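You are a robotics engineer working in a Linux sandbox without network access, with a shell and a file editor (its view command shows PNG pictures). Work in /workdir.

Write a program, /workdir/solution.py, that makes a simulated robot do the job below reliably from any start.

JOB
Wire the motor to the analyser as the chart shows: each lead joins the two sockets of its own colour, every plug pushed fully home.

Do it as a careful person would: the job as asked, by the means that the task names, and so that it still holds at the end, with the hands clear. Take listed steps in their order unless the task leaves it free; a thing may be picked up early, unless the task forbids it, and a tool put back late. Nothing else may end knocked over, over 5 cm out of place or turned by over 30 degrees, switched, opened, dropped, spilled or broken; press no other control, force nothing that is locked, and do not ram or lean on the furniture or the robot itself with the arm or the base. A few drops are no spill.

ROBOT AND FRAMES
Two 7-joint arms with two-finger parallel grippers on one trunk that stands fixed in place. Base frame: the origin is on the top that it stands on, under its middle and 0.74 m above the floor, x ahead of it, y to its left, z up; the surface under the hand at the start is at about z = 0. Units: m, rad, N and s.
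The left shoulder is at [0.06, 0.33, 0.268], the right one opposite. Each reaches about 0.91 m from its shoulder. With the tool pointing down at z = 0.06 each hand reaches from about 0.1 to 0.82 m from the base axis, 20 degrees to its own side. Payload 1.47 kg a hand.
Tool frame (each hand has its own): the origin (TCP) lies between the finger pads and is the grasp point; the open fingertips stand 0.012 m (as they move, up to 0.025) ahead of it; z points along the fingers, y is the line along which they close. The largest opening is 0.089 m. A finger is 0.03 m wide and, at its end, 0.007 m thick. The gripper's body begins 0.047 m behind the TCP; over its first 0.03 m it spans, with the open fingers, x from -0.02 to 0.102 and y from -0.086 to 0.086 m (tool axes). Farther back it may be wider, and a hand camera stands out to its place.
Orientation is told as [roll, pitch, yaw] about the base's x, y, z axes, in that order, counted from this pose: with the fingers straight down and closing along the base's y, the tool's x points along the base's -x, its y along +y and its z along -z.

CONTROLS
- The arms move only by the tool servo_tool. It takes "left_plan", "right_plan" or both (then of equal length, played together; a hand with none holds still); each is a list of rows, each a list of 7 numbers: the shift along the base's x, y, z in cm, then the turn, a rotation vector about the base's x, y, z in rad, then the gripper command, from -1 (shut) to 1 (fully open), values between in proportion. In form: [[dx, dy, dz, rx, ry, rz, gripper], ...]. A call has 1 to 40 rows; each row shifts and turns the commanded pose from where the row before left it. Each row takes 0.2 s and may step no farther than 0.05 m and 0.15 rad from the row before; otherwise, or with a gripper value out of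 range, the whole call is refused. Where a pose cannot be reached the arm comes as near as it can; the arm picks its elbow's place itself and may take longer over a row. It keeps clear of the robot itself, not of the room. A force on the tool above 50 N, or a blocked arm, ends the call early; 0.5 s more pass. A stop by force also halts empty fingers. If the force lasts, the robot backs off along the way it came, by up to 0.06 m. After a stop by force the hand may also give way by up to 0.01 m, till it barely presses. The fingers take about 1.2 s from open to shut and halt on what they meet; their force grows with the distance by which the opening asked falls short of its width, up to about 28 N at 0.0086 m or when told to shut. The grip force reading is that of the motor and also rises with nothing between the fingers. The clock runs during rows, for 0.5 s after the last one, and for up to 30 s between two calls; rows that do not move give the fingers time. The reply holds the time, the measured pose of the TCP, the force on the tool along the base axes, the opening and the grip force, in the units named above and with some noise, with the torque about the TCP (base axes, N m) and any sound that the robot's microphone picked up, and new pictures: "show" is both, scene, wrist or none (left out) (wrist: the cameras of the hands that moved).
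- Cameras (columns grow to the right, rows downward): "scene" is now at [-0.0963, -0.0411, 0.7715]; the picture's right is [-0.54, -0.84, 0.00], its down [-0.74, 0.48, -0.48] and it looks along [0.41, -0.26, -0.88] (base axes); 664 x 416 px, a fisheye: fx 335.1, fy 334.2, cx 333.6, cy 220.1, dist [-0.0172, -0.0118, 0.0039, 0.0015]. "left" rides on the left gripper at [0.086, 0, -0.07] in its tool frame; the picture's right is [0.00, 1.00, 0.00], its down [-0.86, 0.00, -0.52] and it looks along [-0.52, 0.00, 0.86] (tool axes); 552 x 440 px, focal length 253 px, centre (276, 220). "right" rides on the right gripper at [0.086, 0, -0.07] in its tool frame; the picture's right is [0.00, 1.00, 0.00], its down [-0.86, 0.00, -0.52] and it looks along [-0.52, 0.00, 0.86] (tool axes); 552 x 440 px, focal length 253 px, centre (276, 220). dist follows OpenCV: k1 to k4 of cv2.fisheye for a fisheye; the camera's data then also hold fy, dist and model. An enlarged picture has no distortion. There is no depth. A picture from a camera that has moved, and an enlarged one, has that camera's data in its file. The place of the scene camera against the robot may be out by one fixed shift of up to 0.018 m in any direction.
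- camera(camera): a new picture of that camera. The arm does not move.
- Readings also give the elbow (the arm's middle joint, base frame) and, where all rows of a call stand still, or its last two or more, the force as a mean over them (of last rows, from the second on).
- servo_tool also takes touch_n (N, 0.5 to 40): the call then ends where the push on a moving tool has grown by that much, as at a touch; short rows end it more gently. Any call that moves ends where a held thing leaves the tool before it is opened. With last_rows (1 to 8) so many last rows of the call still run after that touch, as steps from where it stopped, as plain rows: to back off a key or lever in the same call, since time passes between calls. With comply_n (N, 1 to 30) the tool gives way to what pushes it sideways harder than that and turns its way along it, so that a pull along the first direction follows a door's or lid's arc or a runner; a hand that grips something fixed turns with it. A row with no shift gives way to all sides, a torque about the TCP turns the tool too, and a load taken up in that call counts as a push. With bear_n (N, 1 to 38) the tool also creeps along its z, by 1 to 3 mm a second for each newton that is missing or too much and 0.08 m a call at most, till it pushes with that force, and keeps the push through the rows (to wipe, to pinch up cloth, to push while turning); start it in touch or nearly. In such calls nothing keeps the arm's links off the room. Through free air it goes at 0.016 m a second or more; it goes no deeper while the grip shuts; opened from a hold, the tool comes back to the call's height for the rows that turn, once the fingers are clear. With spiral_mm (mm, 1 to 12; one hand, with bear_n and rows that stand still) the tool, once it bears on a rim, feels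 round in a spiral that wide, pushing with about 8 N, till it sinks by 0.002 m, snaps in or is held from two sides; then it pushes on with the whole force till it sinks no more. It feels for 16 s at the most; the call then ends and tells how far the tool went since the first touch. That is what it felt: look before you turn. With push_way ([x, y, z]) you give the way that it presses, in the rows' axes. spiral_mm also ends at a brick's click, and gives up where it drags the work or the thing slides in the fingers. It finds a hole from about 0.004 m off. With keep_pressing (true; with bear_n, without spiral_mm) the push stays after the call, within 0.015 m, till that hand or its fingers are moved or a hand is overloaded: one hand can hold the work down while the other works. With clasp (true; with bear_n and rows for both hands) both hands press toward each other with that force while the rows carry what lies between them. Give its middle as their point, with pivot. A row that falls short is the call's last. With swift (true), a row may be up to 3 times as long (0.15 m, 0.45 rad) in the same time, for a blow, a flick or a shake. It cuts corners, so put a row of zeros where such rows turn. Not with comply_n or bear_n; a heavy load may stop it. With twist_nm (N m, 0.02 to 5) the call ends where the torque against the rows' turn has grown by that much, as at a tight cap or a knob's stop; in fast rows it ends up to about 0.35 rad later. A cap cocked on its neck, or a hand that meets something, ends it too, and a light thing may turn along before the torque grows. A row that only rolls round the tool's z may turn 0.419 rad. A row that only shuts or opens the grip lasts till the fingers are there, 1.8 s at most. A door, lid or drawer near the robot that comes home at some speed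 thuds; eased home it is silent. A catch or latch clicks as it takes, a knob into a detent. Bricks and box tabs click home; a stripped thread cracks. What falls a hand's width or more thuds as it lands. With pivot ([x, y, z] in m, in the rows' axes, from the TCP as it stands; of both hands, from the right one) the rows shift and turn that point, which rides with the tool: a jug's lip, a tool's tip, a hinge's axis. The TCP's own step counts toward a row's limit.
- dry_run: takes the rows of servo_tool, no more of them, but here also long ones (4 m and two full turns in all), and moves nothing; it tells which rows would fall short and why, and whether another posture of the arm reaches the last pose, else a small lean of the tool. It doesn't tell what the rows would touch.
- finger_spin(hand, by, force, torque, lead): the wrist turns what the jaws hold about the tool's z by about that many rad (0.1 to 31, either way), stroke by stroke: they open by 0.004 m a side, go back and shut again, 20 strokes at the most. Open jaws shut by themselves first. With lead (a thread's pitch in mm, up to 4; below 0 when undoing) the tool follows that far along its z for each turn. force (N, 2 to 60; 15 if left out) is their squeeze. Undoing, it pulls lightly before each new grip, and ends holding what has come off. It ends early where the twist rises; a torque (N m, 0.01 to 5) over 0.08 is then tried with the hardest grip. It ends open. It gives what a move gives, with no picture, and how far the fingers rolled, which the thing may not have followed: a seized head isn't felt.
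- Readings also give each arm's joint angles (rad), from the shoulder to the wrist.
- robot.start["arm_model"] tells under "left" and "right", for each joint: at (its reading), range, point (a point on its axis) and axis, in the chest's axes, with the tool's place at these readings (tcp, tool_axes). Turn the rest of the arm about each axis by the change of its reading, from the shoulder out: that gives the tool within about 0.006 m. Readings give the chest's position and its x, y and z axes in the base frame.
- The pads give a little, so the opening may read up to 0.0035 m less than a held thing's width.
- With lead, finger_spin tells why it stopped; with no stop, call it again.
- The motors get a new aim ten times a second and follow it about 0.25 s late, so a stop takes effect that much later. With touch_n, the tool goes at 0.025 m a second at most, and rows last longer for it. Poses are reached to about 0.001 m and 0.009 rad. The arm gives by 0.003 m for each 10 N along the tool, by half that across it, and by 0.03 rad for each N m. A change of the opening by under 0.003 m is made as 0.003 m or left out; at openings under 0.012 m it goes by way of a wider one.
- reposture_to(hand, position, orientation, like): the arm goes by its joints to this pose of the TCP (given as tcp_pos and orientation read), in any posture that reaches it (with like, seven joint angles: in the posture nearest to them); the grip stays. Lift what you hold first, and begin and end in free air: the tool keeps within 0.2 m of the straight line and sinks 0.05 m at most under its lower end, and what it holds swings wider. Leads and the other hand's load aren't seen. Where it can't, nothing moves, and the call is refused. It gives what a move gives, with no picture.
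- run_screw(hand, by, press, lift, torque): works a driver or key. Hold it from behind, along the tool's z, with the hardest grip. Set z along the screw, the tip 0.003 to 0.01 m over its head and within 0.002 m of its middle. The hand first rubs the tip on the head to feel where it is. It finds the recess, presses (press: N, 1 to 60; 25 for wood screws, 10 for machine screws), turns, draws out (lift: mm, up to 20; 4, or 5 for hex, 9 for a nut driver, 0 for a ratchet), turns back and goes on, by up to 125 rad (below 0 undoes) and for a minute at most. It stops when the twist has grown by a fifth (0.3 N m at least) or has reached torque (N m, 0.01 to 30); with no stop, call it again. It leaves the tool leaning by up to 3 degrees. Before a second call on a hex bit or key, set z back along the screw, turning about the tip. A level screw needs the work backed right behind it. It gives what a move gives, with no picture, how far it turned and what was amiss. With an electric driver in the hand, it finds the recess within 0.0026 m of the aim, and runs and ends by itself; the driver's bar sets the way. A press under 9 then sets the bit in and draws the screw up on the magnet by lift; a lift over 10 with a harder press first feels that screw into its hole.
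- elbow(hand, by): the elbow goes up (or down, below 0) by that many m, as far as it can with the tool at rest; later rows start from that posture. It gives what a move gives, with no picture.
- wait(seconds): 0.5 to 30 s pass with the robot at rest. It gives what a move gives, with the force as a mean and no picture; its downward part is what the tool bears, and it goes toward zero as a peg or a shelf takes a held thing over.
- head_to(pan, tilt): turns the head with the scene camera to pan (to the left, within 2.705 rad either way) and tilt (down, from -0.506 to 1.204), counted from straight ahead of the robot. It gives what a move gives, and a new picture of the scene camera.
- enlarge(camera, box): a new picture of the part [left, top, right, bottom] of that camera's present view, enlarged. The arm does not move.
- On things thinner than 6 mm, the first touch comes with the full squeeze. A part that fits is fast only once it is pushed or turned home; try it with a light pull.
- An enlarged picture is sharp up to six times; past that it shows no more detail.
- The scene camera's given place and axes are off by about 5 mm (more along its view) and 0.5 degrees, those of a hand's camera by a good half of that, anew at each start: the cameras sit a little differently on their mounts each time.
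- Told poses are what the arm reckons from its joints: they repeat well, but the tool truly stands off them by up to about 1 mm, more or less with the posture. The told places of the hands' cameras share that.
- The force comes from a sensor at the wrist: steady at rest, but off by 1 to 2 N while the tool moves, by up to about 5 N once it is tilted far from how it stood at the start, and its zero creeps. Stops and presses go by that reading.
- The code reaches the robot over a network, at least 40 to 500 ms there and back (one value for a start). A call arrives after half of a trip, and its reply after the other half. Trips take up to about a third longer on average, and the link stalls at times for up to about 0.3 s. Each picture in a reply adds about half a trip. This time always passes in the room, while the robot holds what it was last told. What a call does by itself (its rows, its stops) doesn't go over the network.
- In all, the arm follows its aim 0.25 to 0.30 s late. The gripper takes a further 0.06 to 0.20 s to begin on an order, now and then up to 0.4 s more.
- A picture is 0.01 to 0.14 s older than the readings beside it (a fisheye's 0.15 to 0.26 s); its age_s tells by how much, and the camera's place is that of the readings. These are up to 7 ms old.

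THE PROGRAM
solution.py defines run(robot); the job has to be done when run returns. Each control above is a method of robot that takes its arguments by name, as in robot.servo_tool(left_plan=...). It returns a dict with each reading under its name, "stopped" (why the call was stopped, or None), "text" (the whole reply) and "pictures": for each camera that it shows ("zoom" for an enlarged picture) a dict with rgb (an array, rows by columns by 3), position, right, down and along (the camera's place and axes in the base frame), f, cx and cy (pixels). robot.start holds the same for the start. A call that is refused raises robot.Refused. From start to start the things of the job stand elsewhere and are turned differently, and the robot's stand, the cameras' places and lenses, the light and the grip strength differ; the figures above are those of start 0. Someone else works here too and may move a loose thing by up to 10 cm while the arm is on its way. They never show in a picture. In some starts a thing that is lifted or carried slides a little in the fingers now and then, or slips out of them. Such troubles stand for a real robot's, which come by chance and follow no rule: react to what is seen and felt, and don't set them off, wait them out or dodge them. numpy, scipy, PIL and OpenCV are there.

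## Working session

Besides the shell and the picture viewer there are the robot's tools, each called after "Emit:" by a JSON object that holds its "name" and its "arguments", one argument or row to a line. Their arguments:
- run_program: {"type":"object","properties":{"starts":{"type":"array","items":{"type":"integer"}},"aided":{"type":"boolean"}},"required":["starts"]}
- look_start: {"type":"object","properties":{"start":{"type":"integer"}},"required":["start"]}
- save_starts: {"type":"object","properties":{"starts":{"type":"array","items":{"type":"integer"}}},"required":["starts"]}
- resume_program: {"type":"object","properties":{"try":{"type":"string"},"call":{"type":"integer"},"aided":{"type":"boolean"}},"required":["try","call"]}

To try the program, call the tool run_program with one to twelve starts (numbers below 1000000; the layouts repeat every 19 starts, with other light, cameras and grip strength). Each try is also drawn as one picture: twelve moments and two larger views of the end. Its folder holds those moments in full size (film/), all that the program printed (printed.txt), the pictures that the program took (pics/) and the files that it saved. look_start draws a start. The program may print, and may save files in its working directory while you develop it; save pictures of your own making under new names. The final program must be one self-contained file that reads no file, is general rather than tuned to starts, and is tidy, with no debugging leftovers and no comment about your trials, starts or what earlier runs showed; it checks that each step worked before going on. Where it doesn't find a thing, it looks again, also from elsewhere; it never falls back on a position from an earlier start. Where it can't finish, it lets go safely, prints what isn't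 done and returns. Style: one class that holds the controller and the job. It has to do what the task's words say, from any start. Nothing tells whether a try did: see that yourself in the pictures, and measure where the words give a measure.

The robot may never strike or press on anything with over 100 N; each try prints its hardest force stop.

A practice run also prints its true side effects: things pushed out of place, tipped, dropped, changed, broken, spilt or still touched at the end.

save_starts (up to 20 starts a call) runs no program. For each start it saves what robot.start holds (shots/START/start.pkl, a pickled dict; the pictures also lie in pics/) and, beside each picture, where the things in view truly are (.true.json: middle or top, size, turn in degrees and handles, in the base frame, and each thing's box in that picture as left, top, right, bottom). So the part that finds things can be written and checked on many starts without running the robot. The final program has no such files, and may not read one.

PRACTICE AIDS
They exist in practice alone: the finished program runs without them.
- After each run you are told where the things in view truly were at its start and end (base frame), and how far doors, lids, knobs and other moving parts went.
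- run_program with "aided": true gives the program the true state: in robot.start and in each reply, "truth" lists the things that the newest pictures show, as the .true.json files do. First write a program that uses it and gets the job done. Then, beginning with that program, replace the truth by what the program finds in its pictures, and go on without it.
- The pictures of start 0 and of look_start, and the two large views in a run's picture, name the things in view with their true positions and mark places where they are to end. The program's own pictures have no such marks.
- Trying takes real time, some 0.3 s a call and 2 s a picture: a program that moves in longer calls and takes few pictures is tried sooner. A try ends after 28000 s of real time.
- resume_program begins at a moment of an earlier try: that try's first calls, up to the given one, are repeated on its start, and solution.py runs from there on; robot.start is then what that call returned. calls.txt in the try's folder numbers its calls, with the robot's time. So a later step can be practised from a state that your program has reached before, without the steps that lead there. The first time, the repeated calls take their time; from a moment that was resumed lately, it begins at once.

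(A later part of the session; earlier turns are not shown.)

```bash
cd /workdir/dev; cat parts/00_head.py parts/05_things.py parts/10_geometry.py parts/20_class.py parts/70_job.py
```

```text
"""Wires the motor to the analyser: every lead into the two sockets of its colour."""
from itertools import islice, permutations, product
from types import SimpleNamespace

import cv2
import numpy as np
from scipy.spatial.transform import Rotation

HANDS = ("left", "right")
UP = np.array([0.0, 0.0, 1.0])
STILL = np.zeros(6)

# How hard the arm holds the tool against a push from below and from the side (N/m).
STIFFNESS, SIDE_STIFFNESS = 2700, 8000

# The arm at zero angles, from its shoulder.
MIRROR = {"left": -1.0, "right": 1.0}
ELBOW = np.array([0.0525, 0.0, 0.293])
WRIST = np.array([-0.025, 0.0, 0.6355])
TCP = np.array([-0.101, 0.0, 0.8823])
JOINT_POINTS = np.array([[0, 0, 0], [0, 0, 0], [0, 0, 0], ELBOW, WRIST, WRIST, TCP])
TOOL_AT_ZERO = np.diag([-1.0, -1.0, 1.0])
TOOL_DOWN = np.diag([-1.0, 1.0, -1.0])
SHOULDER_SWING = 1.65
PARKED = np.array([0.5, -0.2, -0.45, 1.7, -0.1, 1.65, -1.5])

# Balls that fill the links (link, x, y, z, radius) and the gripper's body (tool x, y, z, radius).
LINK_BALLS = np.array([
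    [0, 0, 0, -0.245, 0.065], [0, 0, 0, -0.19, 0.052], [0, 0, 0, -0.14, 0.052],
    [1, 0, 0, -0.08, 0.054], [1, 0, 0, 0, 0.056], [1, 0, 0.05, 0, 0.052],
    [2, 0, 0.09, 0, 0.055], [2, 0, 0.09, 0.06, 0.052], [2, 0, 0.085, 0.125, 0.055],
    [2, 0, 0.01, 0.135, 0.054], [2, 0, 0, 0.19, 0.05],
    [3, 0.015, 0, 0.24, 0.052], [3, 0.0525, 0, 0.293, 0.054],
    [4, 0.0525, -0.075, 0.293, 0.052], [4, 0.015, -0.075, 0.345, 0.05],
    [4, -0.025, -0.07, 0.395, 0.052], [4, -0.025, -0.01, 0.41, 0.048],
    [5, -0.025, 0, 0.47, 0.044], [5, -0.025, -0.01, 0.52, 0.046],
    [5, -0.025, -0.045, 0.575, 0.04], [5, -0.025, -0.055, 0.6355, 0.044],
    [6, -0.025, 0, 0.6355, 0.046], [6, -0.101, 0, 0.62, 0.046],
    [6, -0.09, 0, 0.665, 0.048], [6, -0.101, 0, 0.71, 0.043]])
HAND_BALLS = np.array([
    [0, 0.018, -0.135, 0.039], [0, -0.018, -0.135, 0.039], [0, 0.022, -0.1, 0.036], [0, -0.022, -0.1, 0.036],
    [0, 0.024, -0.068, 0.033], [0, -0.024, -0.068, 0.033], [0, 0.05, -0.165, 0.012], [0, -0.05, -0.165, 0.012],
    [-0.046, 0, -0.095, 0.018], [-0.046, 0, -0.11, 0.018], [0.093, 0, -0.082, 0.021], [0.06, 0, -0.105, 0.014],
    [0, 0.055, -0.045, 0.014], [0, -0.055, -0.045, 0.014], [0, 0.03, -0.028, 0.016], [0, -0.03, -0.028, 0.016]])
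BULK = np.vstack([HAND_BALLS, [0, 0, -0.18, 0.055], [0, 0, -0.26, 0.065]])
BALL_LINK = np.r_[LINK_BALLS[:, 0].astype(int), np.full(len(HAND_BALLS), 7)]
BALL_RADIUS = np.r_[LINK_BALLS[:, 4], HAND_BALLS[:, 3]]
BALL_MARGIN = np.where(BALL_LINK < 7, 0.02, 0.006)
SELF_PAIRS = np.nonzero((BALL_LINK[:, None] <= 2) & (BALL_LINK[None, :] >= 5))

# The gripper: the middles of the pads' round tip corners, and balls that fill a finger (y from its pad).
FULL_WIDTH = 0.0888
PAD_CORNERS = np.array([[-0.011, 0.0, 0.021], [0.011, 0.0, 0.021]])
FINGER_BALLS = np.array([[x, 0.0045, z, 0.0045] for x in (-0.011, 0, 0.011) for z in (0.021, 0.012, 0.002, -0.01)]
                        + [[0, 0.008, z, 0.009] for z in (0.003, -0.008)])
CAMERA_PLACE = np.array([0.086, 0.0, -0.07])

# The camera post between the arms, and the height below which cords may arch.
POST_BOXES = [((-0.05, -0.05, 0), (0.045, 0.05, 0.05)), ((-0.1, -0.035, 0.05), (0.068, 0.035, 0.115)),
              ((-0.16, -0.035, 0.1), (0.02, 0.035, 0.9))]
CORD_HEIGHT = 0.16

# The rig, from the middle of its foot: x away from the row of sockets, y toward the motor.
FACE = 0.044
ROW = -0.037
ROUND_SOCKETS = {"motor": (0.125, 0.095, 0.065), "analyser": (-0.064, -0.094, -0.124)}
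FLAT_SOCKETS = {"motor": 0.0325, "analyser": -0.032}
RIG_BOXES = [((-0.072, -0.155, 0), (0.072, 0.155, 0.008)), ((-0.063, -0.146, 0), (0.06, 0.146, FACE)),
             ((0.005, 0.05, 0), (0.06, 0.15, 0.053))]

# The chart: half its width, the length of its board, and how far that leans back.
CHART_HALF, CHART_LENGTH, CHART_LEAN = 0.21, 0.283, 0.36

# Hue of each paint in degrees: where it starts, is sure, stops being sure and ends.
HUES = {"blue": (190, 203, 240, 255), "yellow": (37, 43, 64, 74), "orange": (4, 10, 33, 39),
        "warm": (-15, -5, 64, 74), "gold": (15, 28, 62, 80), "green": (85, 105, 170, 185)}
SHADED = {"black": "black", "blue": "blue", "yellow": "warm", "orange": "warm"}
PHASES = ("blue", "yellow", "orange")

LEADS = ("black", "yellow", "blue", "orange")
PIN = {"black": 0.009, "blue": 0.014, "yellow": 0.014, "orange": 0.014}

# A plug in its socket: body and boot.
STANDING_BOXES = [((-0.0065, -0.0075, 0), (0.0065, 0.0075, 0.024)), ((-0.004, -0.004, 0), (0.004, 0.004, 0.036))]

# Each hand serves the block on its own side.
BLOCK = {"left": "motor", "right": "analyser"}
OTHER = {"left": "right", "right": "left"}
SIDE = {"left": 1.0, "right": -1.0}

# Places round the rig, in its axes, at which a lost plug is looked for.
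HIDING_PLACES = np.array([(-0.1, 0.1, 0), (-0.1, -0.1, 0), (0.05, 0.2, 0), (0.05, -0.2, 0), (0.08, 0, 0),
                          (-0.15, 0.3, 0), (-0.15, -0.3, 0)])

# How far edges are looked for, step by step, from a rough and from a good guess.
ROUGH = (0.008, 0.006, 0.005, 0.004, 0.003, 0.002, 0.0012)
NEAR = (0.004, 0.003, 0.002, 0.0012, 0.0008)

# The grip for putting a plug in: the angle between fingers and pin, and the TCP in the plug's axes.
SLANT = 0.61
GRIP_PLACE = np.array([0.011, 0.0, -0.031])

# Where the free plug of a lifted lead is to hang, and the room that it and its cord take.
CATCH_PLACE = np.array([0.25, 0.0, 0.26])
HANGING_BOX = (-0.01, -0.01, -0.02), (0.01, 0.01, 0.22)
TIPPING_PLACE = np.array([0.3, 0.25, 0.52])

# A hand's swing is the direction of its camera's side, from straight ahead toward its own side. These are the range
# in which it catches with ease, and the pairs of the holder's turn and the catcher's swing that are tried first.
CATCH_SWINGS = (0.9, 1.5)
FIRST_SWINGS = ((0, 1.4), (-0.6, 1.0), (0.3, 1.7))

# Heights of the TCP: at the end of a lift, when crossing the row of sockets, and when waiting behind it.
LIFTED, CROSSING, WAITING = 0.42, 0.27, 0.18

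# The distance between two hands on one lead at which the cord is slack and the hands are clear of each other.
SPAN = 0.22

# The distance between a lead's plugs at which its cord is lifted off the rig but not yet taut.
STRETCH = 0.27

# The TCP's way, in the rig's axes, for laying a lead out beside the rig.
LAYING = ((0.1, 0.28, 0.5), (ROW, 0.21, WAITING), (ROW, 0.21, 0.04))

# Cords can reach the camera post from a row of sockets that is nearer than this.
CRAMPED = 0.2

# The TCP's place before the row, its height and the fingers' lean, for pinching a loop and curling it down.
TUCKING = ((0.02, 0.22, 0.6), (0.062, 0.13, 0.7), (0.068, 0.085, 0.7),
           (0.035, 0.115, 0.4), (0.038, 0.09, 0), (0.03, 0.2, 0))

# How far across the row from where a hole is seen the pin is tried, one after the other.
DITHER = (0, 0.0013, -0.0013, 0.0026, -0.0026, 0.0039, -0.0039, 0.0006, -0.0006)

# The pin's ways over a socket, in the rig's axes, that sweep a cord off it.
RAKES = [np.array([(0.012, -0.005), (0, 0.006), (-0.03, 0.006)]) * signs
         for signs in ((1, 1), (-1, -1), (1, -1), (-1, 1))]

# Fingers that have shut to less than this hold not even a cord.
EMPTY = 0.0015

# The push that brings a plug to its stop once it has snapped in (N).
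FIRM_PUSH = 18

# A plug counts as home while the gap under it measures no more than this.
HOME = {"black": 0.002, "blue": 0.0015, "yellow": 0.0015, "orange": 0.0015}

AMPLE = 0.006

# With so many setbacks a lead is not taken up again; one that is in the hands is given a few more.
MOST_SETBACKS, MOST_IN_HAND = 12, 16

def unit(v):
    v = np.asarray(v, float)
    return v / np.maximum(np.linalg.norm(v, axis=-1, keepdims=True), 1e-12)


def about(axis, angle):
    """Rotation matrices about the x, y or z axis (0, 1, 2), for any array of angles."""
    angle = np.asarray(angle, float)
    out = np.zeros(angle.shape + (3, 3))
    i, j = (axis + 1) % 3, (axis + 2) % 3
    out[..., axis, axis] = 1
    out[..., i, i] = out[..., j, j] = np.cos(angle)
    out[..., j, i] = np.sin(angle)
    out[..., i, j] = -out[..., j, i]
    return out


def apply(R, v):
    return (R @ np.asarray(v, float)[..., None])[..., 0]


def turned(vector):
    return Rotation.from_rotvec(vector).as_matrix()


def turn_between(a, b):
    return Rotation.from_matrix(b @ a.T).as_rotvec()


def joined(outer, inner):
    """The pose `inner`, given in the axes of the pose `outer`, in those that `outer` is given in."""
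    return outer[0] + outer[1] @ inner[0], outer[1] @ inner[1]


def inverse(pose):
    return -pose[1].T @ pose[0], pose[1].T


def raised(pose, height):
    return pose[0] + height * UP, pose[1]


def above(pose, height):
    return np.r_[pose[0][:2], height], pose[1]


def swivelled(pose, turn, pivot):
    return pivot + turned(turn) @ (pose[0] - pivot), turned(turn) @ pose[1]


def pitched(pose, angle, pivot):
    """A pose turned about the line through a pivot that runs along its own y."""
    return swivelled(pose, angle * pose[1][:, 1], pivot)


def between(start, end, part):
    return start[0] + part * (end[0] - start[0]), turned(part * turn_between(start[1], end[1])) @ start[1]


def beyond(values, limits):
    return values - np.clip(values, *limits)


def heading(v):
    return np.arctan2(v[1], v[0])


def tool_axes(yaw, lean):
    """Fingers leaning toward the camera's side, which faces the robot at yaw 0."""
    return about(2, yaw) @ about(1, lean) @ TOOL_DOWN


def nearest_hands(point):
    return HANDS if point[1] > 0 else HANDS[::-1]


def best_of(plans):
    """The first plan with ample room, else the roomiest one that has any."""
    best = None
    for plan in plans:
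        if plan.room > (best.room + 0.002 if best else 0):
            best = plan
            if best.room > AMPLE:
                break
    return best


def box(low, high, origin=(0, 0, 0), axes=np.eye(3)):
    low, high = np.array(low, float), np.array(high, float)
    return origin + axes @ (low + high) / 2, axes, (high - low) / 2


def box_gap(points, boxes):
    """Signed distance from each point to the nearest box."""
    gap = np.full(points.shape[:-1], np.inf)
    for centre, axes, half in boxes:
        out = np.abs((points - centre) @ axes) - half
        gap = np.minimum(gap, np.sqrt((np.maximum(out, 0) ** 2).sum(-1)) + np.minimum(out.max(-1), 0))
    return gap


def steps(poses, shift, turn):
    """The straight way through the poses in short steps, without the first pose."""
    out = []
    for start, end in zip(poses, poses[1:]):
        length = max(np.linalg.norm(end[0] - start[0]) / shift, np.linalg.norm(turn_between(start[1], end[1])) / turn)
        n = int(np.ceil(max(length, 1e-6)))
        out += [between(start, end, part) for part in np.arange(1, n + 1) / n]
    return out

class Wiring:
    def __init__(self, robot):
        self.robot = robot
        self.troubles = (RuntimeError, ValueError, cv2.error, robot.Refused)
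        self.now = robot.start
        model = robot.start["arm_model"]
        self.shoulder = {h: np.add(robot.start["chest position"], model[h]["point"][0]) for h in HANDS}
        self.limits = {h: np.array(model[h]["range"]) for h in HANDS}
        for limits in self.limits.values():
            limits[1] = limits[1].clip(-SHOULDER_SWING, SHOULDER_SWING)
        self.opening = {h: FULL_WIDTH for h in HANDS}
        self.snapped, self.rebound = False, 0.0
        self.random = np.random.default_rng(0)
        self.grips = dict.fromkeys(HANDS)
        self.dangling = []
        self.mount_error = {camera: np.zeros(6) for camera in (*HANDS, "scene")}
        self.last_view = {camera: self.as_view(camera, robot.start["pictures"][camera]) for camera in HANDS}
        self.room = [box(low, high) for low, high in POST_BOXES]
        self.rig = None
        self.sockets = {}
        self.plugged = {}
        self.loose = {}
        self.setbacks = dict.fromkeys(LEADS, 0)
        self.tried = []
        self.visits = []

    def open_sockets(self, lead):
        return [(lead, block) for block in ROUND_SOCKETS if (lead, block) not in self.plugged]

    def undone(self, lead):
        """A lead's sockets that are open, or whose plug stands too high."""
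        return [(lead, block) for block in ROUND_SOCKETS if self.plugged.get((lead, block), 1) > HOME[lead]]

    def is_cramped(self):
        return self.rig is not None and np.linalg.norm(self.rig[0] + ROW * self.rig[1][:, 0]) < CRAMPED

    def socket_pose(self, name, rig=None):
        origin, axes = rig or self.rig
        return origin + axes @ (ROW, self.sockets[name], FACE), axes

    # ------------------------------------------------------------------ the job

    def take_stock(self):
        """Checks the rig's place and finds the loose plugs in an overview."""
        views = self.overview()
        rig, share = self.fit_rig(views, self.rig)
        if share < 0.3:
            rig, share = self.fit_rig(views, self.find_rig(self.see("scene")), ROUGH)
        if np.linalg.norm(rig[0] - self.rig[0]) > 0.003:
            self.rig = rig[0] * (1, 1, 0), about(2, heading(rig[1][:, 0]))
        for lead in LEADS:
            found = [(share, pose, view) for view in views if self.open_sockets(lead)
                     for share, pose in self.loose_plugs([view], lead, np.array([0.25, 0, 0]), (0.32, 0.52))]
            self.loose[lead] = [f[1:] for f in distinct(sorted(found, key=lambda f: -f[0]), lambda f: f[1])[:2]]

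    def next_lead(self):
        """The lead to go on with: the first in the list, or else the nearest that lies on top. Setbacks put it off."""
        waiting = [lead for lead in LEADS if self.undone(lead) and self.setbacks[lead] < MOST_SETBACKS]

        def rank(lead):
            apart = [np.linalg.norm(a[0] - b[0]) for a, _ in self.loose[lead] for b, _ in self.loose[waiting[0]]]
            return self.setbacks[lead] // 3 + 1.1 * self.is_covered(lead) + 0.05 * min(apart, default=0)

        return min(waiting, default=None, key=rank)

    def advance(self, lead):
        """Takes the step that the state of a lead calls for. One that cannot be caught is put down and taken anew."""
        holding = sorted((hand for hand in HANDS if self.grips[hand]), key=lambda hand: self.pose(hand)[0][2])
        unfit = [hand for hand in holding if self.grips[hand].chances <= 0]
        served = [hand for hand in HANDS if (lead, BLOCK[hand]) in self.plugged]
        if served and (unfit or not holding):
            self.unplug(max(served, key=lambda hand: self.plugged[lead, BLOCK[hand]]), lead)
        elif not holding:
            self.pick_up(lead)
        elif len(holding) == 1 and not served:
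            self.grips[holding[0]].catches += 1
            if self.grips[holding[0]].catches % 4:
                self.catch(holding[0], lead)
            else:
                self.put_down(lead)
        elif unfit:
            self.hand_over(unfit[-1])
        else:
            self.insert(holding[0], lead)

    def check_hands(self):
        """Notes plugs that have slipped in the fingers or out of them, and brings low hands back up."""
        self.dangling = []
        for hand, grip in self.grips.items():
            if grip and self.width(hand) < EMPTY:
                self.attempt(self.let_go, hand)
            elif grip and abs(self.width(hand) - grip.width) > 0.002:
                grip.chances = 0
            self.attempt(self.withdraw, hand)

    def wire(self, lead):
        """Goes on with a lead till it is in, is in neither hand, or has had too many setbacks."""
        while self.undone(lead) and self.setbacks[lead] < MOST_IN_HAND:
            self.setbacks[lead] += not self.attempt(self.advance, lead)
            self.check_hands()
            if not any(self.grips.values()):
                return
        if any(self.grips.values()) and not self.attempt(self.put_down, lead):
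            for hand in HANDS:
                self.attempt(self.let_go, hand)
        self.check_hands()

    def attempt(self, step, *arguments):
        """Runs a step and tells whether it worked."""
        try:
            step(*arguments)
        except self.troubles as trouble:
            print("setback:", trouble)
            return False
        return True

    def stand_clear(self):
        """Parks the hands, and turns the camera post's bracket away from cords that can reach it."""
        for hand in HANDS:
            self.attempt(self.park, hand)
        if self.is_cramped():
            self.robot.head_to(pan=1.3, tilt=1.2)

    def run(self):
        if any(self.attempt(self.survey) for _ in range(3)):
            while any(self.attempt(self.take_stock) for _ in range(3)) and self.next_lead():
                self.wire(self.next_lead())
                for hand in HANDS:
                    if any(block == BLOCK[hand] for _, block in self.plugged):
                        self.attempt(self.inspect, hand)
        self.attempt(self.stand_clear)
        for lead in LEADS:
            for socket in self.undone(lead):
                print("not done: the %s plug in the %s" % socket)


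def run(robot):
    Wiring(robot).run()
```

```bash
cd /workdir/dev; cat parts/30_arm.py parts/40_look.py
```

```text
    # ------------------------------------------------------------------ arm model

    def frames(self, hand, q):
        q = np.asarray(q, float)
        R = np.broadcast_to(np.eye(3), q.shape[:-1] + (3, 3))
        t = np.broadcast_to(self.shoulder[hand], q.shape[:-1] + (3,))
        Rs, ts = [R], [t]
        for i, point in enumerate(JOINT_POINTS):
            after = R @ (about(1, q[..., i]) if i % 2 else about(2, MIRROR[hand] * q[..., i]))
            t = t + (R - after) @ point
            R = after
            Rs.append(R)
            ts.append(t)
        return np.stack(Rs, -3), np.stack(ts, -2)

    def forward(self, hand, q):
        R, t = self.frames(hand, q)
        return R[..., 7, :, :] @ TCP + t[..., 7, :], R[..., 7, :, :] @ TOOL_AT_ZERO

    def balls(self, hand, q):
        R, t = self.frames(hand, q)
        local = np.vstack([LINK_BALLS[:, 1:4] * [1, MIRROR[hand], 1], TCP + HAND_BALLS[:, :3] @ TOOL_AT_ZERO])
        return apply(R[..., BALL_LINK, :, :], local) + t[..., BALL_LINK, :]

    def postures(self, hand, p, R, step=0.06):
        """All sets of joint angles that reach a pose, sampled along the last joint."""
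        s = MIRROR[hand]
        low, high = self.limits[hand].T
        q7 = np.tile(np.arange(low[6], high[6], step), 4)
        branch, flip = np.repeat([[1, -1, 1, -1], [1, 1, -1, -1]], len(q7) // 4, axis=1)
        R6 = R @ TOOL_AT_ZERO @ about(2, -s * q7)
        reach = p + R6 @ (WRIST - TCP) - self.shoulder[hand]
        fore = WRIST - ELBOW
        a, b = np.linalg.norm(ELBOW), np.linalg.norm(fore)
        with np.errstate(invalid="ignore", divide="ignore"):
            q4 = np.arccos(((reach ** 2).sum(1) - a * a - b * b) / (2 * a * b))
            q4 += np.arctan2(ELBOW[0], ELBOW[2]) - np.arctan2(fore[0], fore[2])
            R4 = about(1, q4)
            u0, u = unit(ELBOW + R4 @ fore), unit(reach)
            cos = (R4[:, :, 2] * u0).sum(1)
            n0 = unit(R4[:, :, 2] - cos[:, None] * u0)
            along = (R6[:, :, 1] * u).sum(1)
            across = unit(R6[:, :, 1] - along[:, None] * u)
            c = -cos * along / np.sqrt((1 - cos ** 2) * (1 - along ** 2))
            n = c[:, None] * across + (branch * np.sqrt(1 - c * c))[:, None] * np.cross(u, across)
        R3 = np.stack([u, n, np.cross(u, n)], -1) @ np.stack([u0, n0, np.cross(u0, n0)], -2)
        rest = np.swapaxes(R3 @ R4, 1, 2) @ R6
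        q = np.column_stack([
            s * np.arctan2(flip * R3[:, 1, 2], flip * R3[:, 0, 2]), flip * np.arccos(np.clip(R3[:, 2, 2], -1, 1)),
            s * np.arctan2(flip * R3[:, 2, 1], -flip * R3[:, 2, 0]), q4,
            s * np.arctan2(-rest[:, 0, 1], rest[:, 1, 1]), np.arctan2(-rest[:, 2, 0], rest[:, 2, 2]), q7])
        return q[((q > low) & (q < high)).all(1)]

    def jacobian(self, hand, q):
        """The tool's pose in postures q, and how each joint shifts and turns it."""
        Rs, ts = self.frames(hand, q)
        tcp = Rs[..., 7, :, :] @ TCP + ts[..., 7, :]
        axes = np.stack([Rs[..., i, :, 1] if i % 2 else MIRROR[hand] * Rs[..., i, :, 2] for i in range(7)], -2)
        points = apply(Rs[..., :7, :, :], JOINT_POINTS) + ts[..., :7, :]
        shifts = np.cross(axes, tcp[..., None, :] - points)
        return tcp, Rs[..., 7, :, :] @ TOOL_AT_ZERO, np.concatenate([shifts, axes], -1)

    def follow(self, hand, q, p, R):
        """The least joint motion from the postures q to a near pose, as the robot's servo makes it."""
        for _ in range(2):
            tcp, axes, Jt = self.jacobian(hand, q)
            D = R @ np.swapaxes(axes, -1, -2)
            turn = (D - np.swapaxes(D, -1, -2))[..., [2, 0, 1], [1, 2, 0]] / 2
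            miss = np.concatenate([p - tcp, turn], -1)[..., None]
            q = q + (Jt @ np.linalg.solve(np.swapaxes(Jt, -1, -2) @ Jt + 1e-5 * np.eye(6), miss))[..., 0]
        return q

    def play_left(self, hand, q):
        """How far postures are from the joints' ends, on the scale of a clearance."""
        low, high = self.limits[hand].T
        return 0.15 * (np.minimum(q - low, high - q).min(-1) - 0.04)

    def deftness(self, hand, q):
        """How far postures are from those in which the tool cannot move every way, on the scale of a clearance."""
        Jt = self.jacobian(hand, q)[2] * (1, 1, 1, 0.2, 0.2, 0.2)
        weakest = np.sqrt(np.abs(np.linalg.eigvalsh(np.swapaxes(Jt, -1, -2) @ Jt)[..., 0]))
        return np.minimum(0.4 * (weakest - 0.035), self.play_left(hand, q) - 0.006)

    def standing_plugs(self):
        return [box(*corners, *self.socket_pose(socket)) for socket in self.plugged for corners in STANDING_BOXES]

    def obstacles(self):
        rig = [box(low, high, *self.rig) for low, high in RIG_BOXES] if self.rig else []
        return self.room + rig + self.standing_plugs()

    def clearance(self, hand, q, floor=0.0, alone=False):
        """Room to spare in postures q (m): to the world, the other arm and the arm itself."""
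        balls = self.balls(hand, q)
        moving = BALL_LINK >= 2
        centres, reach = balls[..., moving, :], (BALL_RADIUS + BALL_MARGIN)[moving]
        others = self.balls(OTHER[hand], self.joints(OTHER[hand]))
        apart = (centres ** 2).sum(-1)[..., None] - 2 * centres @ others.T + (others ** 2).sum(-1)
        gap = np.minimum(box_gap(centres, self.obstacles()), (np.sqrt(apart) - BALL_RADIUS - 0.02).min(-1) + alone)
        gap = np.minimum(gap, centres[..., 2] - floor * (BALL_LINK[moving] >= 5))
        i, j = SELF_PAIRS
        own = np.linalg.norm(balls[..., i, :] - balls[..., j, :], axis=-1) - BALL_RADIUS[i] - BALL_RADIUS[j] - 0.01
        return np.minimum((gap - reach).min(-1), own.min(-1))

    def trace(self, hand, q, poses, leeway=0.0, alone=False):
        """Plays a way of the tool from the postures q. Gives the postures at its end and the least room on it.

        Poses out of reach count as a lack of room, and so do, less the leeway, joints that near their ends or race.
        """
        q = np.array(q, float, ndmin=2)
        least = self.clearance(hand, q, alone=alone)
        for p, R in steps(poses, 0.035, 0.2):
            live = np.flatnonzero(least > -0.03)
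            if not len(live):
                break
            after = self.follow(hand, q[live], p, R)
            ease = np.minimum(0.2 * (0.55 - np.abs(after - q[live]).max(-1)), self.play_left(hand, after))
            reach = 0.1 - 50 * np.linalg.norm(self.forward(hand, after)[0] - p, axis=-1)
            least[live] = np.min([least[live], ease + leeway, reach, self.clearance(hand, after, alone=alone)], 0)
            q[live] = after
        return q, least

    def free_air(self, hand, q):
        """Clearance of a hand that has to stay above the cords and away from a hanging lead."""
        p, R = self.forward(hand, q)
        tips = p + 0.005 * R[..., 2]
        fingers = np.minimum(box_gap(tips, self.obstacles()) - 0.045, tips[..., 2] - 0.02 - CORD_HEIGHT)
        parts = np.concatenate([self.balls(hand, q), tips[..., None, :]], -2)
        cord = (box_gap(parts, self.dangling) - np.r_[BALL_RADIUS, 0.055]).min(-1)
        return np.min([self.clearance(hand, q, CORD_HEIGHT - 0.02), fingers, cord, self.play_left(hand, q)], 0)

    def route(self, hand, start, goal):
        """Postures to pass on a free way by the joints, or None."""
        t = np.linspace(0, 1, 16)[:, None, None]
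        need = min(0.005, *(self.free_air(hand, np.array([start, goal])) - 0.004))

        def linked(a, b):
            return self.free_air(hand, a + t * (b - a)).min(0) >= need

        if linked(np.array([start, goal]), (start + goal) / 2).all():
            return [goal]
        for spread in (0.1, 0.25, 0.5, 0.5, 0.9, 0.9):
            share = self.random.uniform(0, 1, (80, 7))
            vias = (1 - share) * (start + goal) / 2 + share * PARKED + self.random.normal(0, spread, (80, 7))
            vias = vias[self.free_air(hand, vias) > 0.015]
            ways = np.array(list(product([start], vias[linked(start, vias)], vias[linked(goal, vias)], [goal])))
            if len(ways):
                legs = np.abs(np.diff(ways, axis=1)).max(-1)
                ways = ways[np.argsort(legs.sum(1) + 10 * (legs[:, 1] > 0))[:80]]
                for _, first, last, _ in ways[linked(ways[:, 1], ways[:, 2])]:
                    return [first] * (first != last).any().item() + [last, goal]
        return None

    # ------------------------------------------------------------------ moving

    def joints(self, hand):
        return np.array(self.now[hand + "_joint angles"])

    def pose(self, hand):
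        turn = Rotation.from_euler("xyz", self.now[hand + "_orientation"]).as_matrix()
        return np.array(self.now[hand + "_tcp_pos"]), turn @ TOOL_DOWN

    def force(self, hand):
        return np.array(self.now[hand + "_ft_force"])

    def width(self, hand):
        return self.now[hand + "_width"]

    def play(self, hand, rows, **options):
        """Runs rows of shift (m) and turn. Returns why they were stopped, if they were."""
        grip = float(np.clip(2 * self.opening[hand] / FULL_WIDTH - 1, -1, 1))
        rows = [[float(x) for x in (*np.multiply(row[:3], 100), *row[3:], grip)] for row in rows]
        self.now = self.robot.servo_tool(**{hand + "_plan": rows}, **options)
        self.snapped |= "snap" in self.now["text"]
        return self.now["stopped"]

    def is_free(self, hand, *poses):
        """Whether the tool can go through the poses from where it is."""
        room = self.trace(hand, self.joints(hand), [self.pose(hand), *poses], leeway=0.06)[1][0]
        return room >= min(-0.008, self.clearance(hand, self.joints(hand)) - 0.002)

    def swing_elbow(self, hand, *poses):
        """Swings the arm, with the tool at rest, to the posture that leaves most room on a way."""
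        here, drift = self.pose(hand), np.array([[1.0], [-1.0]])
        chain = [np.tile(self.joints(hand), (2, 1))]
        for _ in range(16):
            idle = np.linalg.svd(self.jacobian(hand, chain[-1])[2])[0][..., -1]
            drift = idle * np.sign((idle * drift).sum(-1, keepdims=True))
            chain.append(self.follow(hand, chain[-1] + 0.12 * drift, *here))
        chain = np.array(chain)
        passed = np.minimum.accumulate(np.minimum(self.clearance(hand, chain), self.play_left(hand, chain)))
        rooms = self.trace(hand, chain.reshape(-1, 7), [here, *poses])[1].reshape(-1, 2)
        barred = passed < np.minimum(passed[0], 0)
        worth = np.minimum(rooms, 0.012) - 0.0003 * np.arange(len(chain))[:, None] - 10 * barred
        far, way = np.unravel_index(worth.argmax(), worth.shape)
        for q in chain[far:0:-3, way][::-1]:
            self.reposture(hand, q)

    def glide(self, hand, *poses, pace=0.03, touch=None):
        """Moves the tool through the poses while its way is free. Tells whether it met something, when it feels.

        The arm picks its elbow's place itself, so a long way is checked anew stretch by stretch.
        """
        way = steps([self.pose(hand), *poses], pace, min(0.14, 8 * pace))
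        stretch = min(40, round(0.12 / pace))
        last = self.pose(hand)
        for first in range(0, len(way), stretch):
            rest = way[first:] if first else poses
            if not self.is_free(hand, *rest):
                self.swing_elbow(hand, *rest)
                if not self.is_free(hand, *rest):
                    raise RuntimeError("the arm's way is not free")
            part = way[first:first + stretch]
            rows = [np.r_[p1 - p0, turn_between(R0, R1)] for (p0, R0), (p1, R1) in zip([last, *part], part)]
            stopped = self.play(hand, rows, **({"touch_n": touch} if touch else {}))
            if stopped and touch and "as much as was asked" in stopped:
                return True
            if stopped:
                raise RuntimeError(stopped)
            last = part[-1]
            if np.linalg.norm(self.pose(hand)[0] - last[0]) > 0.015:
                raise RuntimeError("the arm fell short")
        return False

    def shift(self, hand, by, **options):
        p, R = self.pose(hand)
        return self.glide(hand, (p + by, R), **options)

    def set_opening(self, hand, width):
        self.opening[hand] = width
        self.play(hand, [STILL] * 2)

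    def reposture(self, hand, q, halvings=2):
        """Goes straight to a posture by the joints; in shorter legs if that is refused."""
        p, R = self.forward(hand, q)
        angles = Rotation.from_matrix(R @ TOOL_DOWN).as_euler("xyz").tolist()
        try:
            self.now = self.robot.reposture_to(hand=hand, position=p.tolist(), orientation=angles, like=q.tolist())
        except self.robot.Refused:
            if not halvings:
                raise
            self.reposture(hand, (self.joints(hand) + q) / 2, halvings - 1)
            self.reposture(hand, q, halvings - 1)
        if self.now["stopped"]:
            raise RuntimeError(self.now["stopped"])

    def travel(self, hand, goal):
        """Takes a hand to a posture through free air."""
        way = self.route(hand, self.joints(hand), goal)
        if way is None:
            raise RuntimeError("no free way for the arm")
        for end in way:
            start = self.joints(hand)
            t = np.linspace(0, 1, 13)[:, None]
            tips = self.forward(hand, start + t * (end - start))[0]
            bow = np.linalg.norm(tips - tips[0] - t * (tips[-1] - tips[0]), axis=1).max()
            sag = min(tips[0, 2], tips[-1, 2]) - tips[:, 2].min()
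            parts = int(np.ceil(np.sqrt(max(bow / 0.15, sag / 0.035, 1e-6))))
            for q in np.linspace(start, end, parts + 1)[1:]:
                self.reposture(hand, q)

    def park(self, hand):
        if np.abs(self.joints(hand) - PARKED)[:6].max() > 0.1:
            self.travel(hand, np.r_[PARKED[:6], np.clip(self.joints(hand)[6], -2.6, 2.6)])

    def easiest(self, hand, postures, spare, least=0.0):
        """The number of the best posture that has room and a free way to it: roomy first, then near. Or None."""
        away = np.abs(postures - self.joints(hand))
        worth = np.minimum(3 * spare, 0.03) - 0.004 * away[:, :6].max(1) - 0.001 * away.sum(1)
        left = spare > least
        for _ in range(3):
            if left.any():
                best = np.where(left, worth, -np.inf).argmax()
                if self.route(hand, self.joints(hand), postures[best]):
                    return best
                left &= np.abs(postures - postures[best]).max(1) > 0.6
        return None

    def go_to(self, hand, p, R):
        postures = self.postures(hand, p, R)
        best = self.easiest(hand, postures, self.free_air(hand, postures) / 3)
        return best is not None and self.attempt(self.travel, hand, postures[best])

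    # ------------------------------------------------------------------ pictures

    def as_view(self, camera, picture):
        view = dict(picture, camera=camera, position=np.array(picture["position"]),
                    axes=np.column_stack([picture["right"], picture["down"], picture["along"]]),
                    image=levelled(picture["rgb"]), mount=np.eye(3))
        if camera in HANDS:
            view["tcp"], view["mount"] = self.pose(camera)
            view["width"] = self.width(camera)
        return corrected(view, self.mount_error[camera])

    def see(self, camera):
        self.last_view[camera] = self.as_view(camera, self.robot.camera(camera=camera)["pictures"][camera])
        return self.last_view[camera]

    def zoom(self, camera, target, size):
        """An enlarged view that spans `size` metres round a point."""
        whole = self.last_view[camera]
        if camera in HANDS:
            p, R = self.pose(camera)
            target = whole["tcp"] + whole["mount"] @ R.T @ (target - p)
        limit = np.array(whole["image"].shape[1::-1])
        side = np.clip(size * whole["f"] / np.linalg.norm(target - whole["position"]), limit[0] / 6, limit[1])
        span = np.array([side, side * limit[1] / limit[0] if camera in HANDS else side])
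        corner = np.clip(project(whole, target) - span / 2, 0, limit - span)
        reply = self.robot.enlarge(camera=camera, box=[int(x) for x in (*corner, *(corner + span))])
        return self.as_view(camera, reply["pictures"]["zoom"])

    def look_from(self, hand, target, yaw, distance=0.3):
        """Brings the hand's camera over a point, with the fingers down and out of its sight."""
        R = tool_axes(yaw, 0)
        return self.go_to(hand, target - R @ (CAMERA_PLACE + distance * unit((-0.42, 0, 1))), R)
```

```bash
cd /workdir/dev; cat parts/55_plan.py parts/58_lead.py
```

```text
    # ------------------------------------------------------------------ planning

    def finger_room(self, tool, opening, boxes):
        """Room between the fingers at a pose and the table or boxes."""
        local = np.vstack([(FINGER_BALLS[:, :3] + (0, opening / 2, 0)) * (1, side, 1) for side in (-1, 1)])
        centres = tool[0] + local @ tool[1].T
        return (np.minimum(box_gap(centres, boxes), centres[:, 2]) - np.tile(FINGER_BALLS[:, 3], 2)).min()

    def top_grip(self, plug, manner):
        """The tool's pose for taking a loose plug from above in a manner, as deep as there is room; or None."""
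        turn, lean, opening = manner
        R = tool_axes(heading(plug[1][:, 2]) + turn, lean)
        ends = PAD_CORNERS @ R.T
        p = plug[0] - 0.013 * plug[1][:, 2] - ends.mean(0) + np.ptp(ends[:, 2]) / 4 * UP
        tools = [(p + height * UP, R) for height in np.arange(-0.005, 0.0045, 0.0005)]
        return next((tool for tool in tools if self.finger_room(tool, opening, self.obstacles()) > 0.001), None)

    def tries_at(self, lead, plug):
        """The manners in which a plug has been tried where it lies now."""
        return [manner for name, manner, p in self.tried if name == lead and np.linalg.norm(p - plug[0]) < 0.02]

    def pick_options(self, lead):
        """The grips on a lead's loose plugs: the least tried first, then those that are handy and clear of others."""
        options = []
        for plug, view in self.loose[lead]:
            partners = [pose for pose, _ in self.loose[lead] if pose is not plug]
            neighbours = [box((-0.007, -0.0085, -0.03), (0.007, 0.0085, 0.01), *pose)
                          for plugs in self.loose.values() for pose, _ in plugs if pose is not plug]
            tries = self.tries_at(lead, plug)
            for manner in product((np.pi, 0), (0, 0.35, -0.35, 0.7, -0.7), (0.032, 0.023)):
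                tool = self.top_grip(plug, manner)
                if tool and manner not in tries:
                    crowding = max(0.003 - self.finger_room(raised(tool, 0.003), manner[2], neighbours), 0)
                    cost = len(tries) + 100 * crowding + 0.3 * abs(manner[1]) - 10 * manner[2] + 20 * tool[0][2]
                    options += [(cost - 0.6 * is_handy(hand, plug, partners), hand, plug, view, manner, tool)
                                for hand in nearest_hands(plug[0])]
        return [option[1:] for option in sorted(options, key=lambda option: option[0])]

    def pick_plans(self, lead):
        """Plans that bring a hand over a loose plug, down to it and up again with the whole lead."""
        for hand, plug, view, manner, tool in self.pick_options(lead):
            postures = self.postures(hand, *tool, step=0.12)
            room = np.minimum(self.clearance(hand, postures), self.deftness(hand, postures))
            postures, room = postures[room > 0], room[room > 0]
            starts, down = self.trace(hand, postures, [tool, above(tool, CORD_HEIGHT + 0.04)])
            up = self.trace(hand, starts, [above(tool, CORD_HEIGHT + 0.04), self.lifted(hand, tool)])[1]
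            room = np.min([room, down, up, self.free_air(hand, starts)], 0)
            best = self.easiest(hand, starts, room)
            if best is not None:
                homely = np.abs(starts[best] - PARKED)[:4].max() < 1.6
                yield SimpleNamespace(plug=plug, view=view, manner=manner, hand=hand, start=starts[best],
                                      room=room[best] * (1 if homely else 0.2))

    def lifted(self, hand, tool):
        """A pose over a grip from which the whole lead hangs, drawn a little toward easy reach."""
        easy = np.array([0.33, 0.25 * SIDE[hand], 0])
        return above((0.75 * tool[0] + 0.25 * easy, tool[1]), LIFTED)

    def seats(self, hand, socket):
        """Poses that a plug may have in a socket, with the gripper behind the row."""
        p, R = self.socket_pose(socket)
        swings = (0,) if socket[0] == "black" else (0, 0.3, -0.3, 0.6, -0.6)
        return [(p, R @ pin_down(SIDE[hand] * swing)) for swing in swings]

    def lane(self, tool, length=0.12):
        """Poses that lead from a socket backward and up. Coming in by them, the hand pushes arched cords aside."""
        over = raised(tool, 0.03)
        p, R = pitched(over, 0.5, over[0] + 0.03 * over[1][:, 2])
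        places = p + np.arange(0.03, length + 0.005, 0.01)[:, None] * unit(tool[1][:, 0] * (1, 1, 0))
        room = (box_gap(places[:, None] + BULK[:, :3] @ R.T, self.room) - BULK[:, 3]).min(-1)
        entry = places[max((room > 0.015).sum() - 1, 0)], R
        return [over, entry, raised(entry, 0.09)]

    def ways_in(self, hand, postures, start, held, socket):
        """Plans that go from postures at a pose to a socket, with the room that each posture leaves.

        A lead's second plug comes by a short lane, so that its cord is not dragged behind the row.
        """
        length = 0.12 if len(self.open_sockets(socket[0])) > 1 else 0.04
        for seat in self.seats(hand, socket):
            end = joined(seat, inverse(held))
            over, entry, _ = self.lane(end, length)
            way = [above(entry, np.clip(start[0][2], WAITING, CROSSING)), entry, over]
            seated, rooms = self.trace(hand, postures, [start, *way, end], alone=True)
            rooms = np.minimum(rooms, self.deftness(hand, seated))
            if self.finger_room(end, 0.015, self.standing_plugs()) > -0.001:
                yield SimpleNamespace(seat=seat, way=way, rooms=rooms, room=rooms.max(initial=-1))

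    def get_ready(self, hand, lead, *ways):
        """Takes a hand to the start of the first way that it can go, and on to a lead's socket. Gives that way."""
        for least, way in product((0, -0.007), ways):
            postures = self.postures(hand, *way[0], step=0.1)
            ends, rooms = self.trace(hand, postures, way)
            rooms = np.min([rooms, self.free_air(hand, postures), self.deftness(hand, postures)], 0)
            if lead and (rooms > least).any():
                plan = best_of(self.ways_in(hand, ends, way[-1], good_hold(), (lead, BLOCK[hand])))
                rooms = np.minimum(rooms, plan.rooms if plan else -1)
            best = self.easiest(hand, postures, rooms, least)
            if best is not None:
                self.travel(hand, postures[best])
                return way
        raise RuntimeError("the %s hand has no posture for its next moves" % hand)

    def holding_axes(self, hand, swing, lean):
        """The tool's axes with its body swung and leaning to the hand's own side, and the held cord leaving inward."""
        flipped = pitch_of(self.grips[hand].held[1]) < 0
        return tool_axes(np.pi + SIDE[hand] * swing, -lean) @ about(2, np.pi * flipped)

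    def holding_pose(self, hand, turn=0.0):
        """The pose from which a held lead hangs with its free plug at the catching place, turned so far."""
        R = about(0, -0.34 * SIDE[hand]) @ self.holding_axes(hand, np.pi / 2 + turn, 0)
        return CATCH_PLACE - free_end((np.zeros(3), R), self.grips[hand].held), R

    def turning(self, hand, start, end, dip=0.07):
        """The poses from one turn to another. They dip, since a plug that hangs still may not follow a small move."""
        turns = np.linspace(start, end, 1 + int(np.ceil(abs(end - start) / 0.3)))
        return [raised(self.holding_pose(hand, turn), -dip) for turn in turns] + [self.holding_pose(hand, end)]

    def turning_range(self, hand, start):
        """The least and the greatest turn that a holding hand can make with ease."""
        free = [start]
        for end in (-4.8, -4.3, -3.8, -3.2, -2.6, -2.0, -1.4, -0.8, 0.2, 0.4, 0.6, 0.8, 1.2):
            way = [self.pose(hand), *self.turning(hand, start, end)]
            q, room = self.trace(hand, self.joints(hand), way, alone=True)
            free += [end] * bool(min(room, self.deftness(hand, q)) > 0)
        return min(free), max(free)

    def giving_pose(self, hand):
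        """The pose in which a hand lets go of its end of a lead, when the other one holds it up."""
        return CATCH_PLACE + (0.05, 0.13 * SIDE[hand], 0.17), self.holding_axes(hand, np.pi / 2, 0.5)

    def waiting_pose(self, hand, socket):
        """Where a hand holds its plug while the other one works at a socket."""
        p, R = self.socket_pose(socket)
        return above((p + R @ (0.07, 0.17 * SIDE[hand], 0), R @ tool_axes(np.pi + SIDE[hand] * 1.3, -0.5)), WAITING)

    # ------------------------------------------------------------------ handling a lead

    def shut(self, hand, held, chances):
        """Shuts the fingers on a plug. The grip has so many chances of putting the plug in."""
        self.set_opening(hand, 0.0)
        self.grips[hand] = SimpleNamespace(held=held, width=self.width(hand), chances=chances, catches=0)
        if self.width(hand) < EMPTY:
            raise RuntimeError("the %s hand has shut on nothing" % hand)

    def let_go(self, hand):
        self.grips[hand] = None
        self.set_opening(hand, max(self.width(hand) + 0.006, 0.019))

    def carry(self, hand, *poses):
        start = self.pose(hand)
        if self.glide(hand, *poses, pace=0.02, touch=10):
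            self.glide(hand, steps([self.pose(hand), start], 0.03, 0.3)[0], touch=10)
            raise RuntimeError("the %s hand or its lead is caught" % hand)

    def together(self, goals):
        """Moves hands that hold one lead to their goals by turns, so that the cord stays slack."""
        ways = {hand: steps([self.pose(hand), goal], 0.05, 0.5) for hand, goal in goals.items()}

        def span_after(hand):
            return np.linalg.norm(ways[hand][0][0] - self.pose(OTHER[hand])[0])

        while any(ways.values()):
            hand = min((hand for hand in ways if ways[hand]),
                       key=lambda hand: (not self.is_free(hand, ways[hand][0]), abs(span_after(hand) - SPAN)))
            if span_after(hand) > SPAN + 0.11:
                raise RuntimeError("the hands cannot move on without straining the lead")
            self.carry(hand, ways[hand].pop(0))

    def pick_up(self, lead):
        """Takes one of a lead's loose plugs from above and lifts the lead clear."""
        if all(len(self.tries_at(lead, plug)) > 1 for plug, _ in self.loose[lead]):
            self.search_for(lead)
        for _ in range(3):
            plan = best_of(islice(self.pick_plans(lead), 10))
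            if plan is None:
                self.tried += [(lead, None, plug[0]) for plug, _ in self.loose[lead]]
                raise RuntimeError("no %s plug can be reached" % lead)
            hand = plan.hand
            self.park(OTHER[hand])
            self.set_opening(hand, plan.manner[2])
            self.tried.append((lead, plan.manner, plan.plug[0]))
            self.travel(hand, plan.start)
            view = self.zoom(hand, plan.plug[0], 0.2)
            plug = self.spot([view, plan.view], lead, plan.plug)
            if plug is None or np.linalg.norm(plug[0] - plan.plug[0]) < 0.015:
                break
            self.loose[lead] = [(plug, view)]
            self.tried.pop()
        tool = plug and self.top_grip(plug, plan.manner)
        if tool is None:
            raise RuntimeError("the %s plug is not free where it was seen" % lead)
        self.glide(hand, above(tool, CORD_HEIGHT), pace=0.02)
        self.glide(hand, tool, pace=0.005, touch=7)
        self.shut(hand, joined(inverse(self.pose(hand)), plug), 0)
        self.carry(hand, above(tool, CORD_HEIGHT + 0.04))

    def tip_out(self, hand):
        """Turns the held plug's cord end downward for a moment, so that a loop that is hooked over it slides off."""
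        start, place = self.pose(hand), TIPPING_PLACE * (1, SIDE[hand], 1)
        for swing in (0.4, 0.8, 1.6):
            level, tipped = ((place, self.holding_axes(hand, swing, lean)) for lean in (0, -1.15))
            if self.is_free(hand, level, tipped, level, start):
                self.carry(hand, level, tipped)
                self.now = self.robot.wait(seconds=3)
                self.carry(hand, level, start)
                return

    def present(self, holder, lead):
        """Hangs a held lead so that the other hand can take its free plug. Gives that plug and the holder's swing."""
        hand = OTHER[holder]
        turn, side = FIRST_SWINGS[self.setbacks[lead] % len(FIRST_SWINGS)]
        holding = self.holding_pose(holder, turn)
        if np.linalg.norm(self.pose(holder)[0] - holding[0]) > 0.01:
            self.park(hand)
            if self.pose(holder)[0][2] < LIFTED - 0.01:
                self.carry(holder, self.lifted(holder, self.pose(holder)))
            onward = lead if self.grips[holder].chances > 0 else None
            self.get_ready(holder, onward, [holding, self.giving_pose(holder)])
        self.dangling = [box(*HANGING_BOX, CATCH_PLACE)]
        for last in (False, False, True):
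            plug = self.hanging_plug(hand, lead, SIDE[hand] * side)
            if plug is None:
                self.park(hand)
                self.tip_out(holder)
                raise RuntimeError("the %s plug is not seen hanging at the catching place" % lead)
            swings, costs = facings(hand, lead, plug)
            turns = np.clip(turn + beyond(swings, CATCH_SWINGS), *self.turning_range(holder, turn))
            goal = turns[(costs + awkwardness(swings + turn - turns) + 0.2 * np.abs(turns - turn)).argmin()]
            if last or abs(goal - turn) < 0.25:
                return plug, turn
            self.park(hand)
            self.carry(holder, *self.turning(holder, turn, goal))
            turn = goal

    def between_fingers(self, hand, lead, plug):
        """The pose of a hanging plug as seen from close by, and the share of its outline that shows."""
        view, found = self.zoom(hand, plug[0] + 0.01 * UP, 0.1), []
        for roll in (0, 0.3, -0.3) if lead == "black" else (0,):
            start = plug[0], plug[1] @ about(2, roll)
            x, (share,) = fit(lambda x: [(view, plug_parts(lead), nudged(start, x))],
                              [0.006, 0.006, 0.002, 0.1, 0.1, 0.08], ROUGH[2:])
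            found.append((nudged(start, x), share - 0.15 * abs(roll)))
        return max(found, key=lambda find: find[1])

    def close_in(self, hand, lead, plug, tool):
        """Sets the open fingers round a hanging plug, and gives its pose in the tool's axes.

        If the hand has pushed the cord, it is laid flatter.
        """
        self.opening[hand] = 0.045
        middle = plug[0] - 0.016 * plug[1][:, 2]
        for flatter in (0, 0.2, 0.2):
            tool = pitched(tool, -flatter, middle)
            self.glide(hand, tool, pace=0.005)
            self.now = self.robot.wait(seconds=2)
            seen, share = self.between_fingers(hand, lead, plug)
            pushed = np.linalg.norm(np.cross(seen[0] - plug[0], plug[1][:, 2])) > 0.0045
            if share > 0.18 and not pushed:
                break
        if lead == "black" and share > 0.3 and np.linalg.norm(twist_between(tool, seen)) > 0.12:
            tool = swivelled(tool, twist_between(tool, seen), middle)
            self.glide(hand, tool, pace=0.005)
        if not (pushed and share > 0.3):
            seen = plug
        self.opening[hand] = 0.03
        self.glide(hand, (tool[0] + seen[0] - plug[0], tool[1]), pace=0.003)
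        return joined(inverse(self.pose(hand)), seen)

    def catch(self, holder, lead):
        """Takes the free plug of a held lead with the other hand, in the grip for putting it in."""
        hand = OTHER[holder]
        self.set_opening(hand, FULL_WIDTH)
        plug, turn = self.present(holder, lead)
        self.dangling = [box(*HANGING_BOX, plug[0])]
        swings, costs = facings(hand, lead, plug)
        swings = swings[np.argsort(costs + np.abs(swings - np.mean(CATCH_SWINGS)))]
        swings = [*swings[:5], np.clip(swings[0], 0.85, 1.7)]
        easy = catching_way((CATCH_PLACE, pin_down(SIDE[hand] * 1.3)))[1]
        before, tool, _ = self.get_ready(hand, lead, *([*catching_way(faced(plug, SIDE[hand] * swing), most), easy]
                                                       for swing in swings for most in (1, 0.5, 0.25, 0.1)))
        self.glide(hand, before, tool, pace=0.01)
        p, R = self.close_in(hand, lead, plug, tool)
        self.shut(hand, (p * (1, 0, 1), about(1, pitch_of(R))), 2)
        self.carry(hand, easy)
        if abs(self.width(hand) - (0.017 if lead == "black" else 0.013)) > 0.0013:
            self.let_go(hand)
            self.set_opening(hand, FULL_WIDTH)
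            self.shift(hand, (0, 0.1 * SIDE[hand], 0))
            raise RuntimeError("the fingers have not shut squarely on the hanging %s plug" % lead)
        self.carry(holder, *self.turning(holder, turn, 0, dip=0))
        if not -0.35 < pitch_of(R) - SLANT < 0.16:
            self.grips[hand].chances = self.grips[holder].chances = 0
            raise RuntimeError("the %s plug is caught askew" % lead)

    def hand_over(self, hand):
        """Leaves the lead to the other hand, lowering the plug that is let go to near where it will hang."""
        if not self.attempt(self.together, {hand: self.giving_pose(hand), OTHER[hand]: self.holding_pose(OTHER[hand])}):
            hand = min(HANDS, key=lambda hand: self.pose(hand)[0][2])
        hand = next((hand for hand in HANDS if self.width(hand) < 0.008), hand)
        self.let_go(hand)
        self.set_opening(hand, FULL_WIDTH)
        self.shift(hand, (0, 0.06 * SIDE[hand], 0))

    def put_down(self, lead):
        """Lays a held lead out on the table beside the rig."""
        if all(self.grips.values()):
            self.hand_over("left")
        hand = "left" if self.grips["left"] else "right"
        self.park(OTHER[hand])
        origin, axes = self.rig
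        ways = [[(origin + axes @ (x + back, y * SIDE[hand], z), self.holding_axes(hand, swing, 0))
                 for x, y, z in LAYING] for back in (0, 0.07) for swing in (1.2, 0.5, 1.9)]
        _, over, end = self.get_ready(hand, None, *ways) if len(self.open_sockets(lead)) > 1 else ways[0]
        self.carry(hand, over)
        self.glide(hand, end, pace=0.01, touch=6)
        self.let_go(hand)
```

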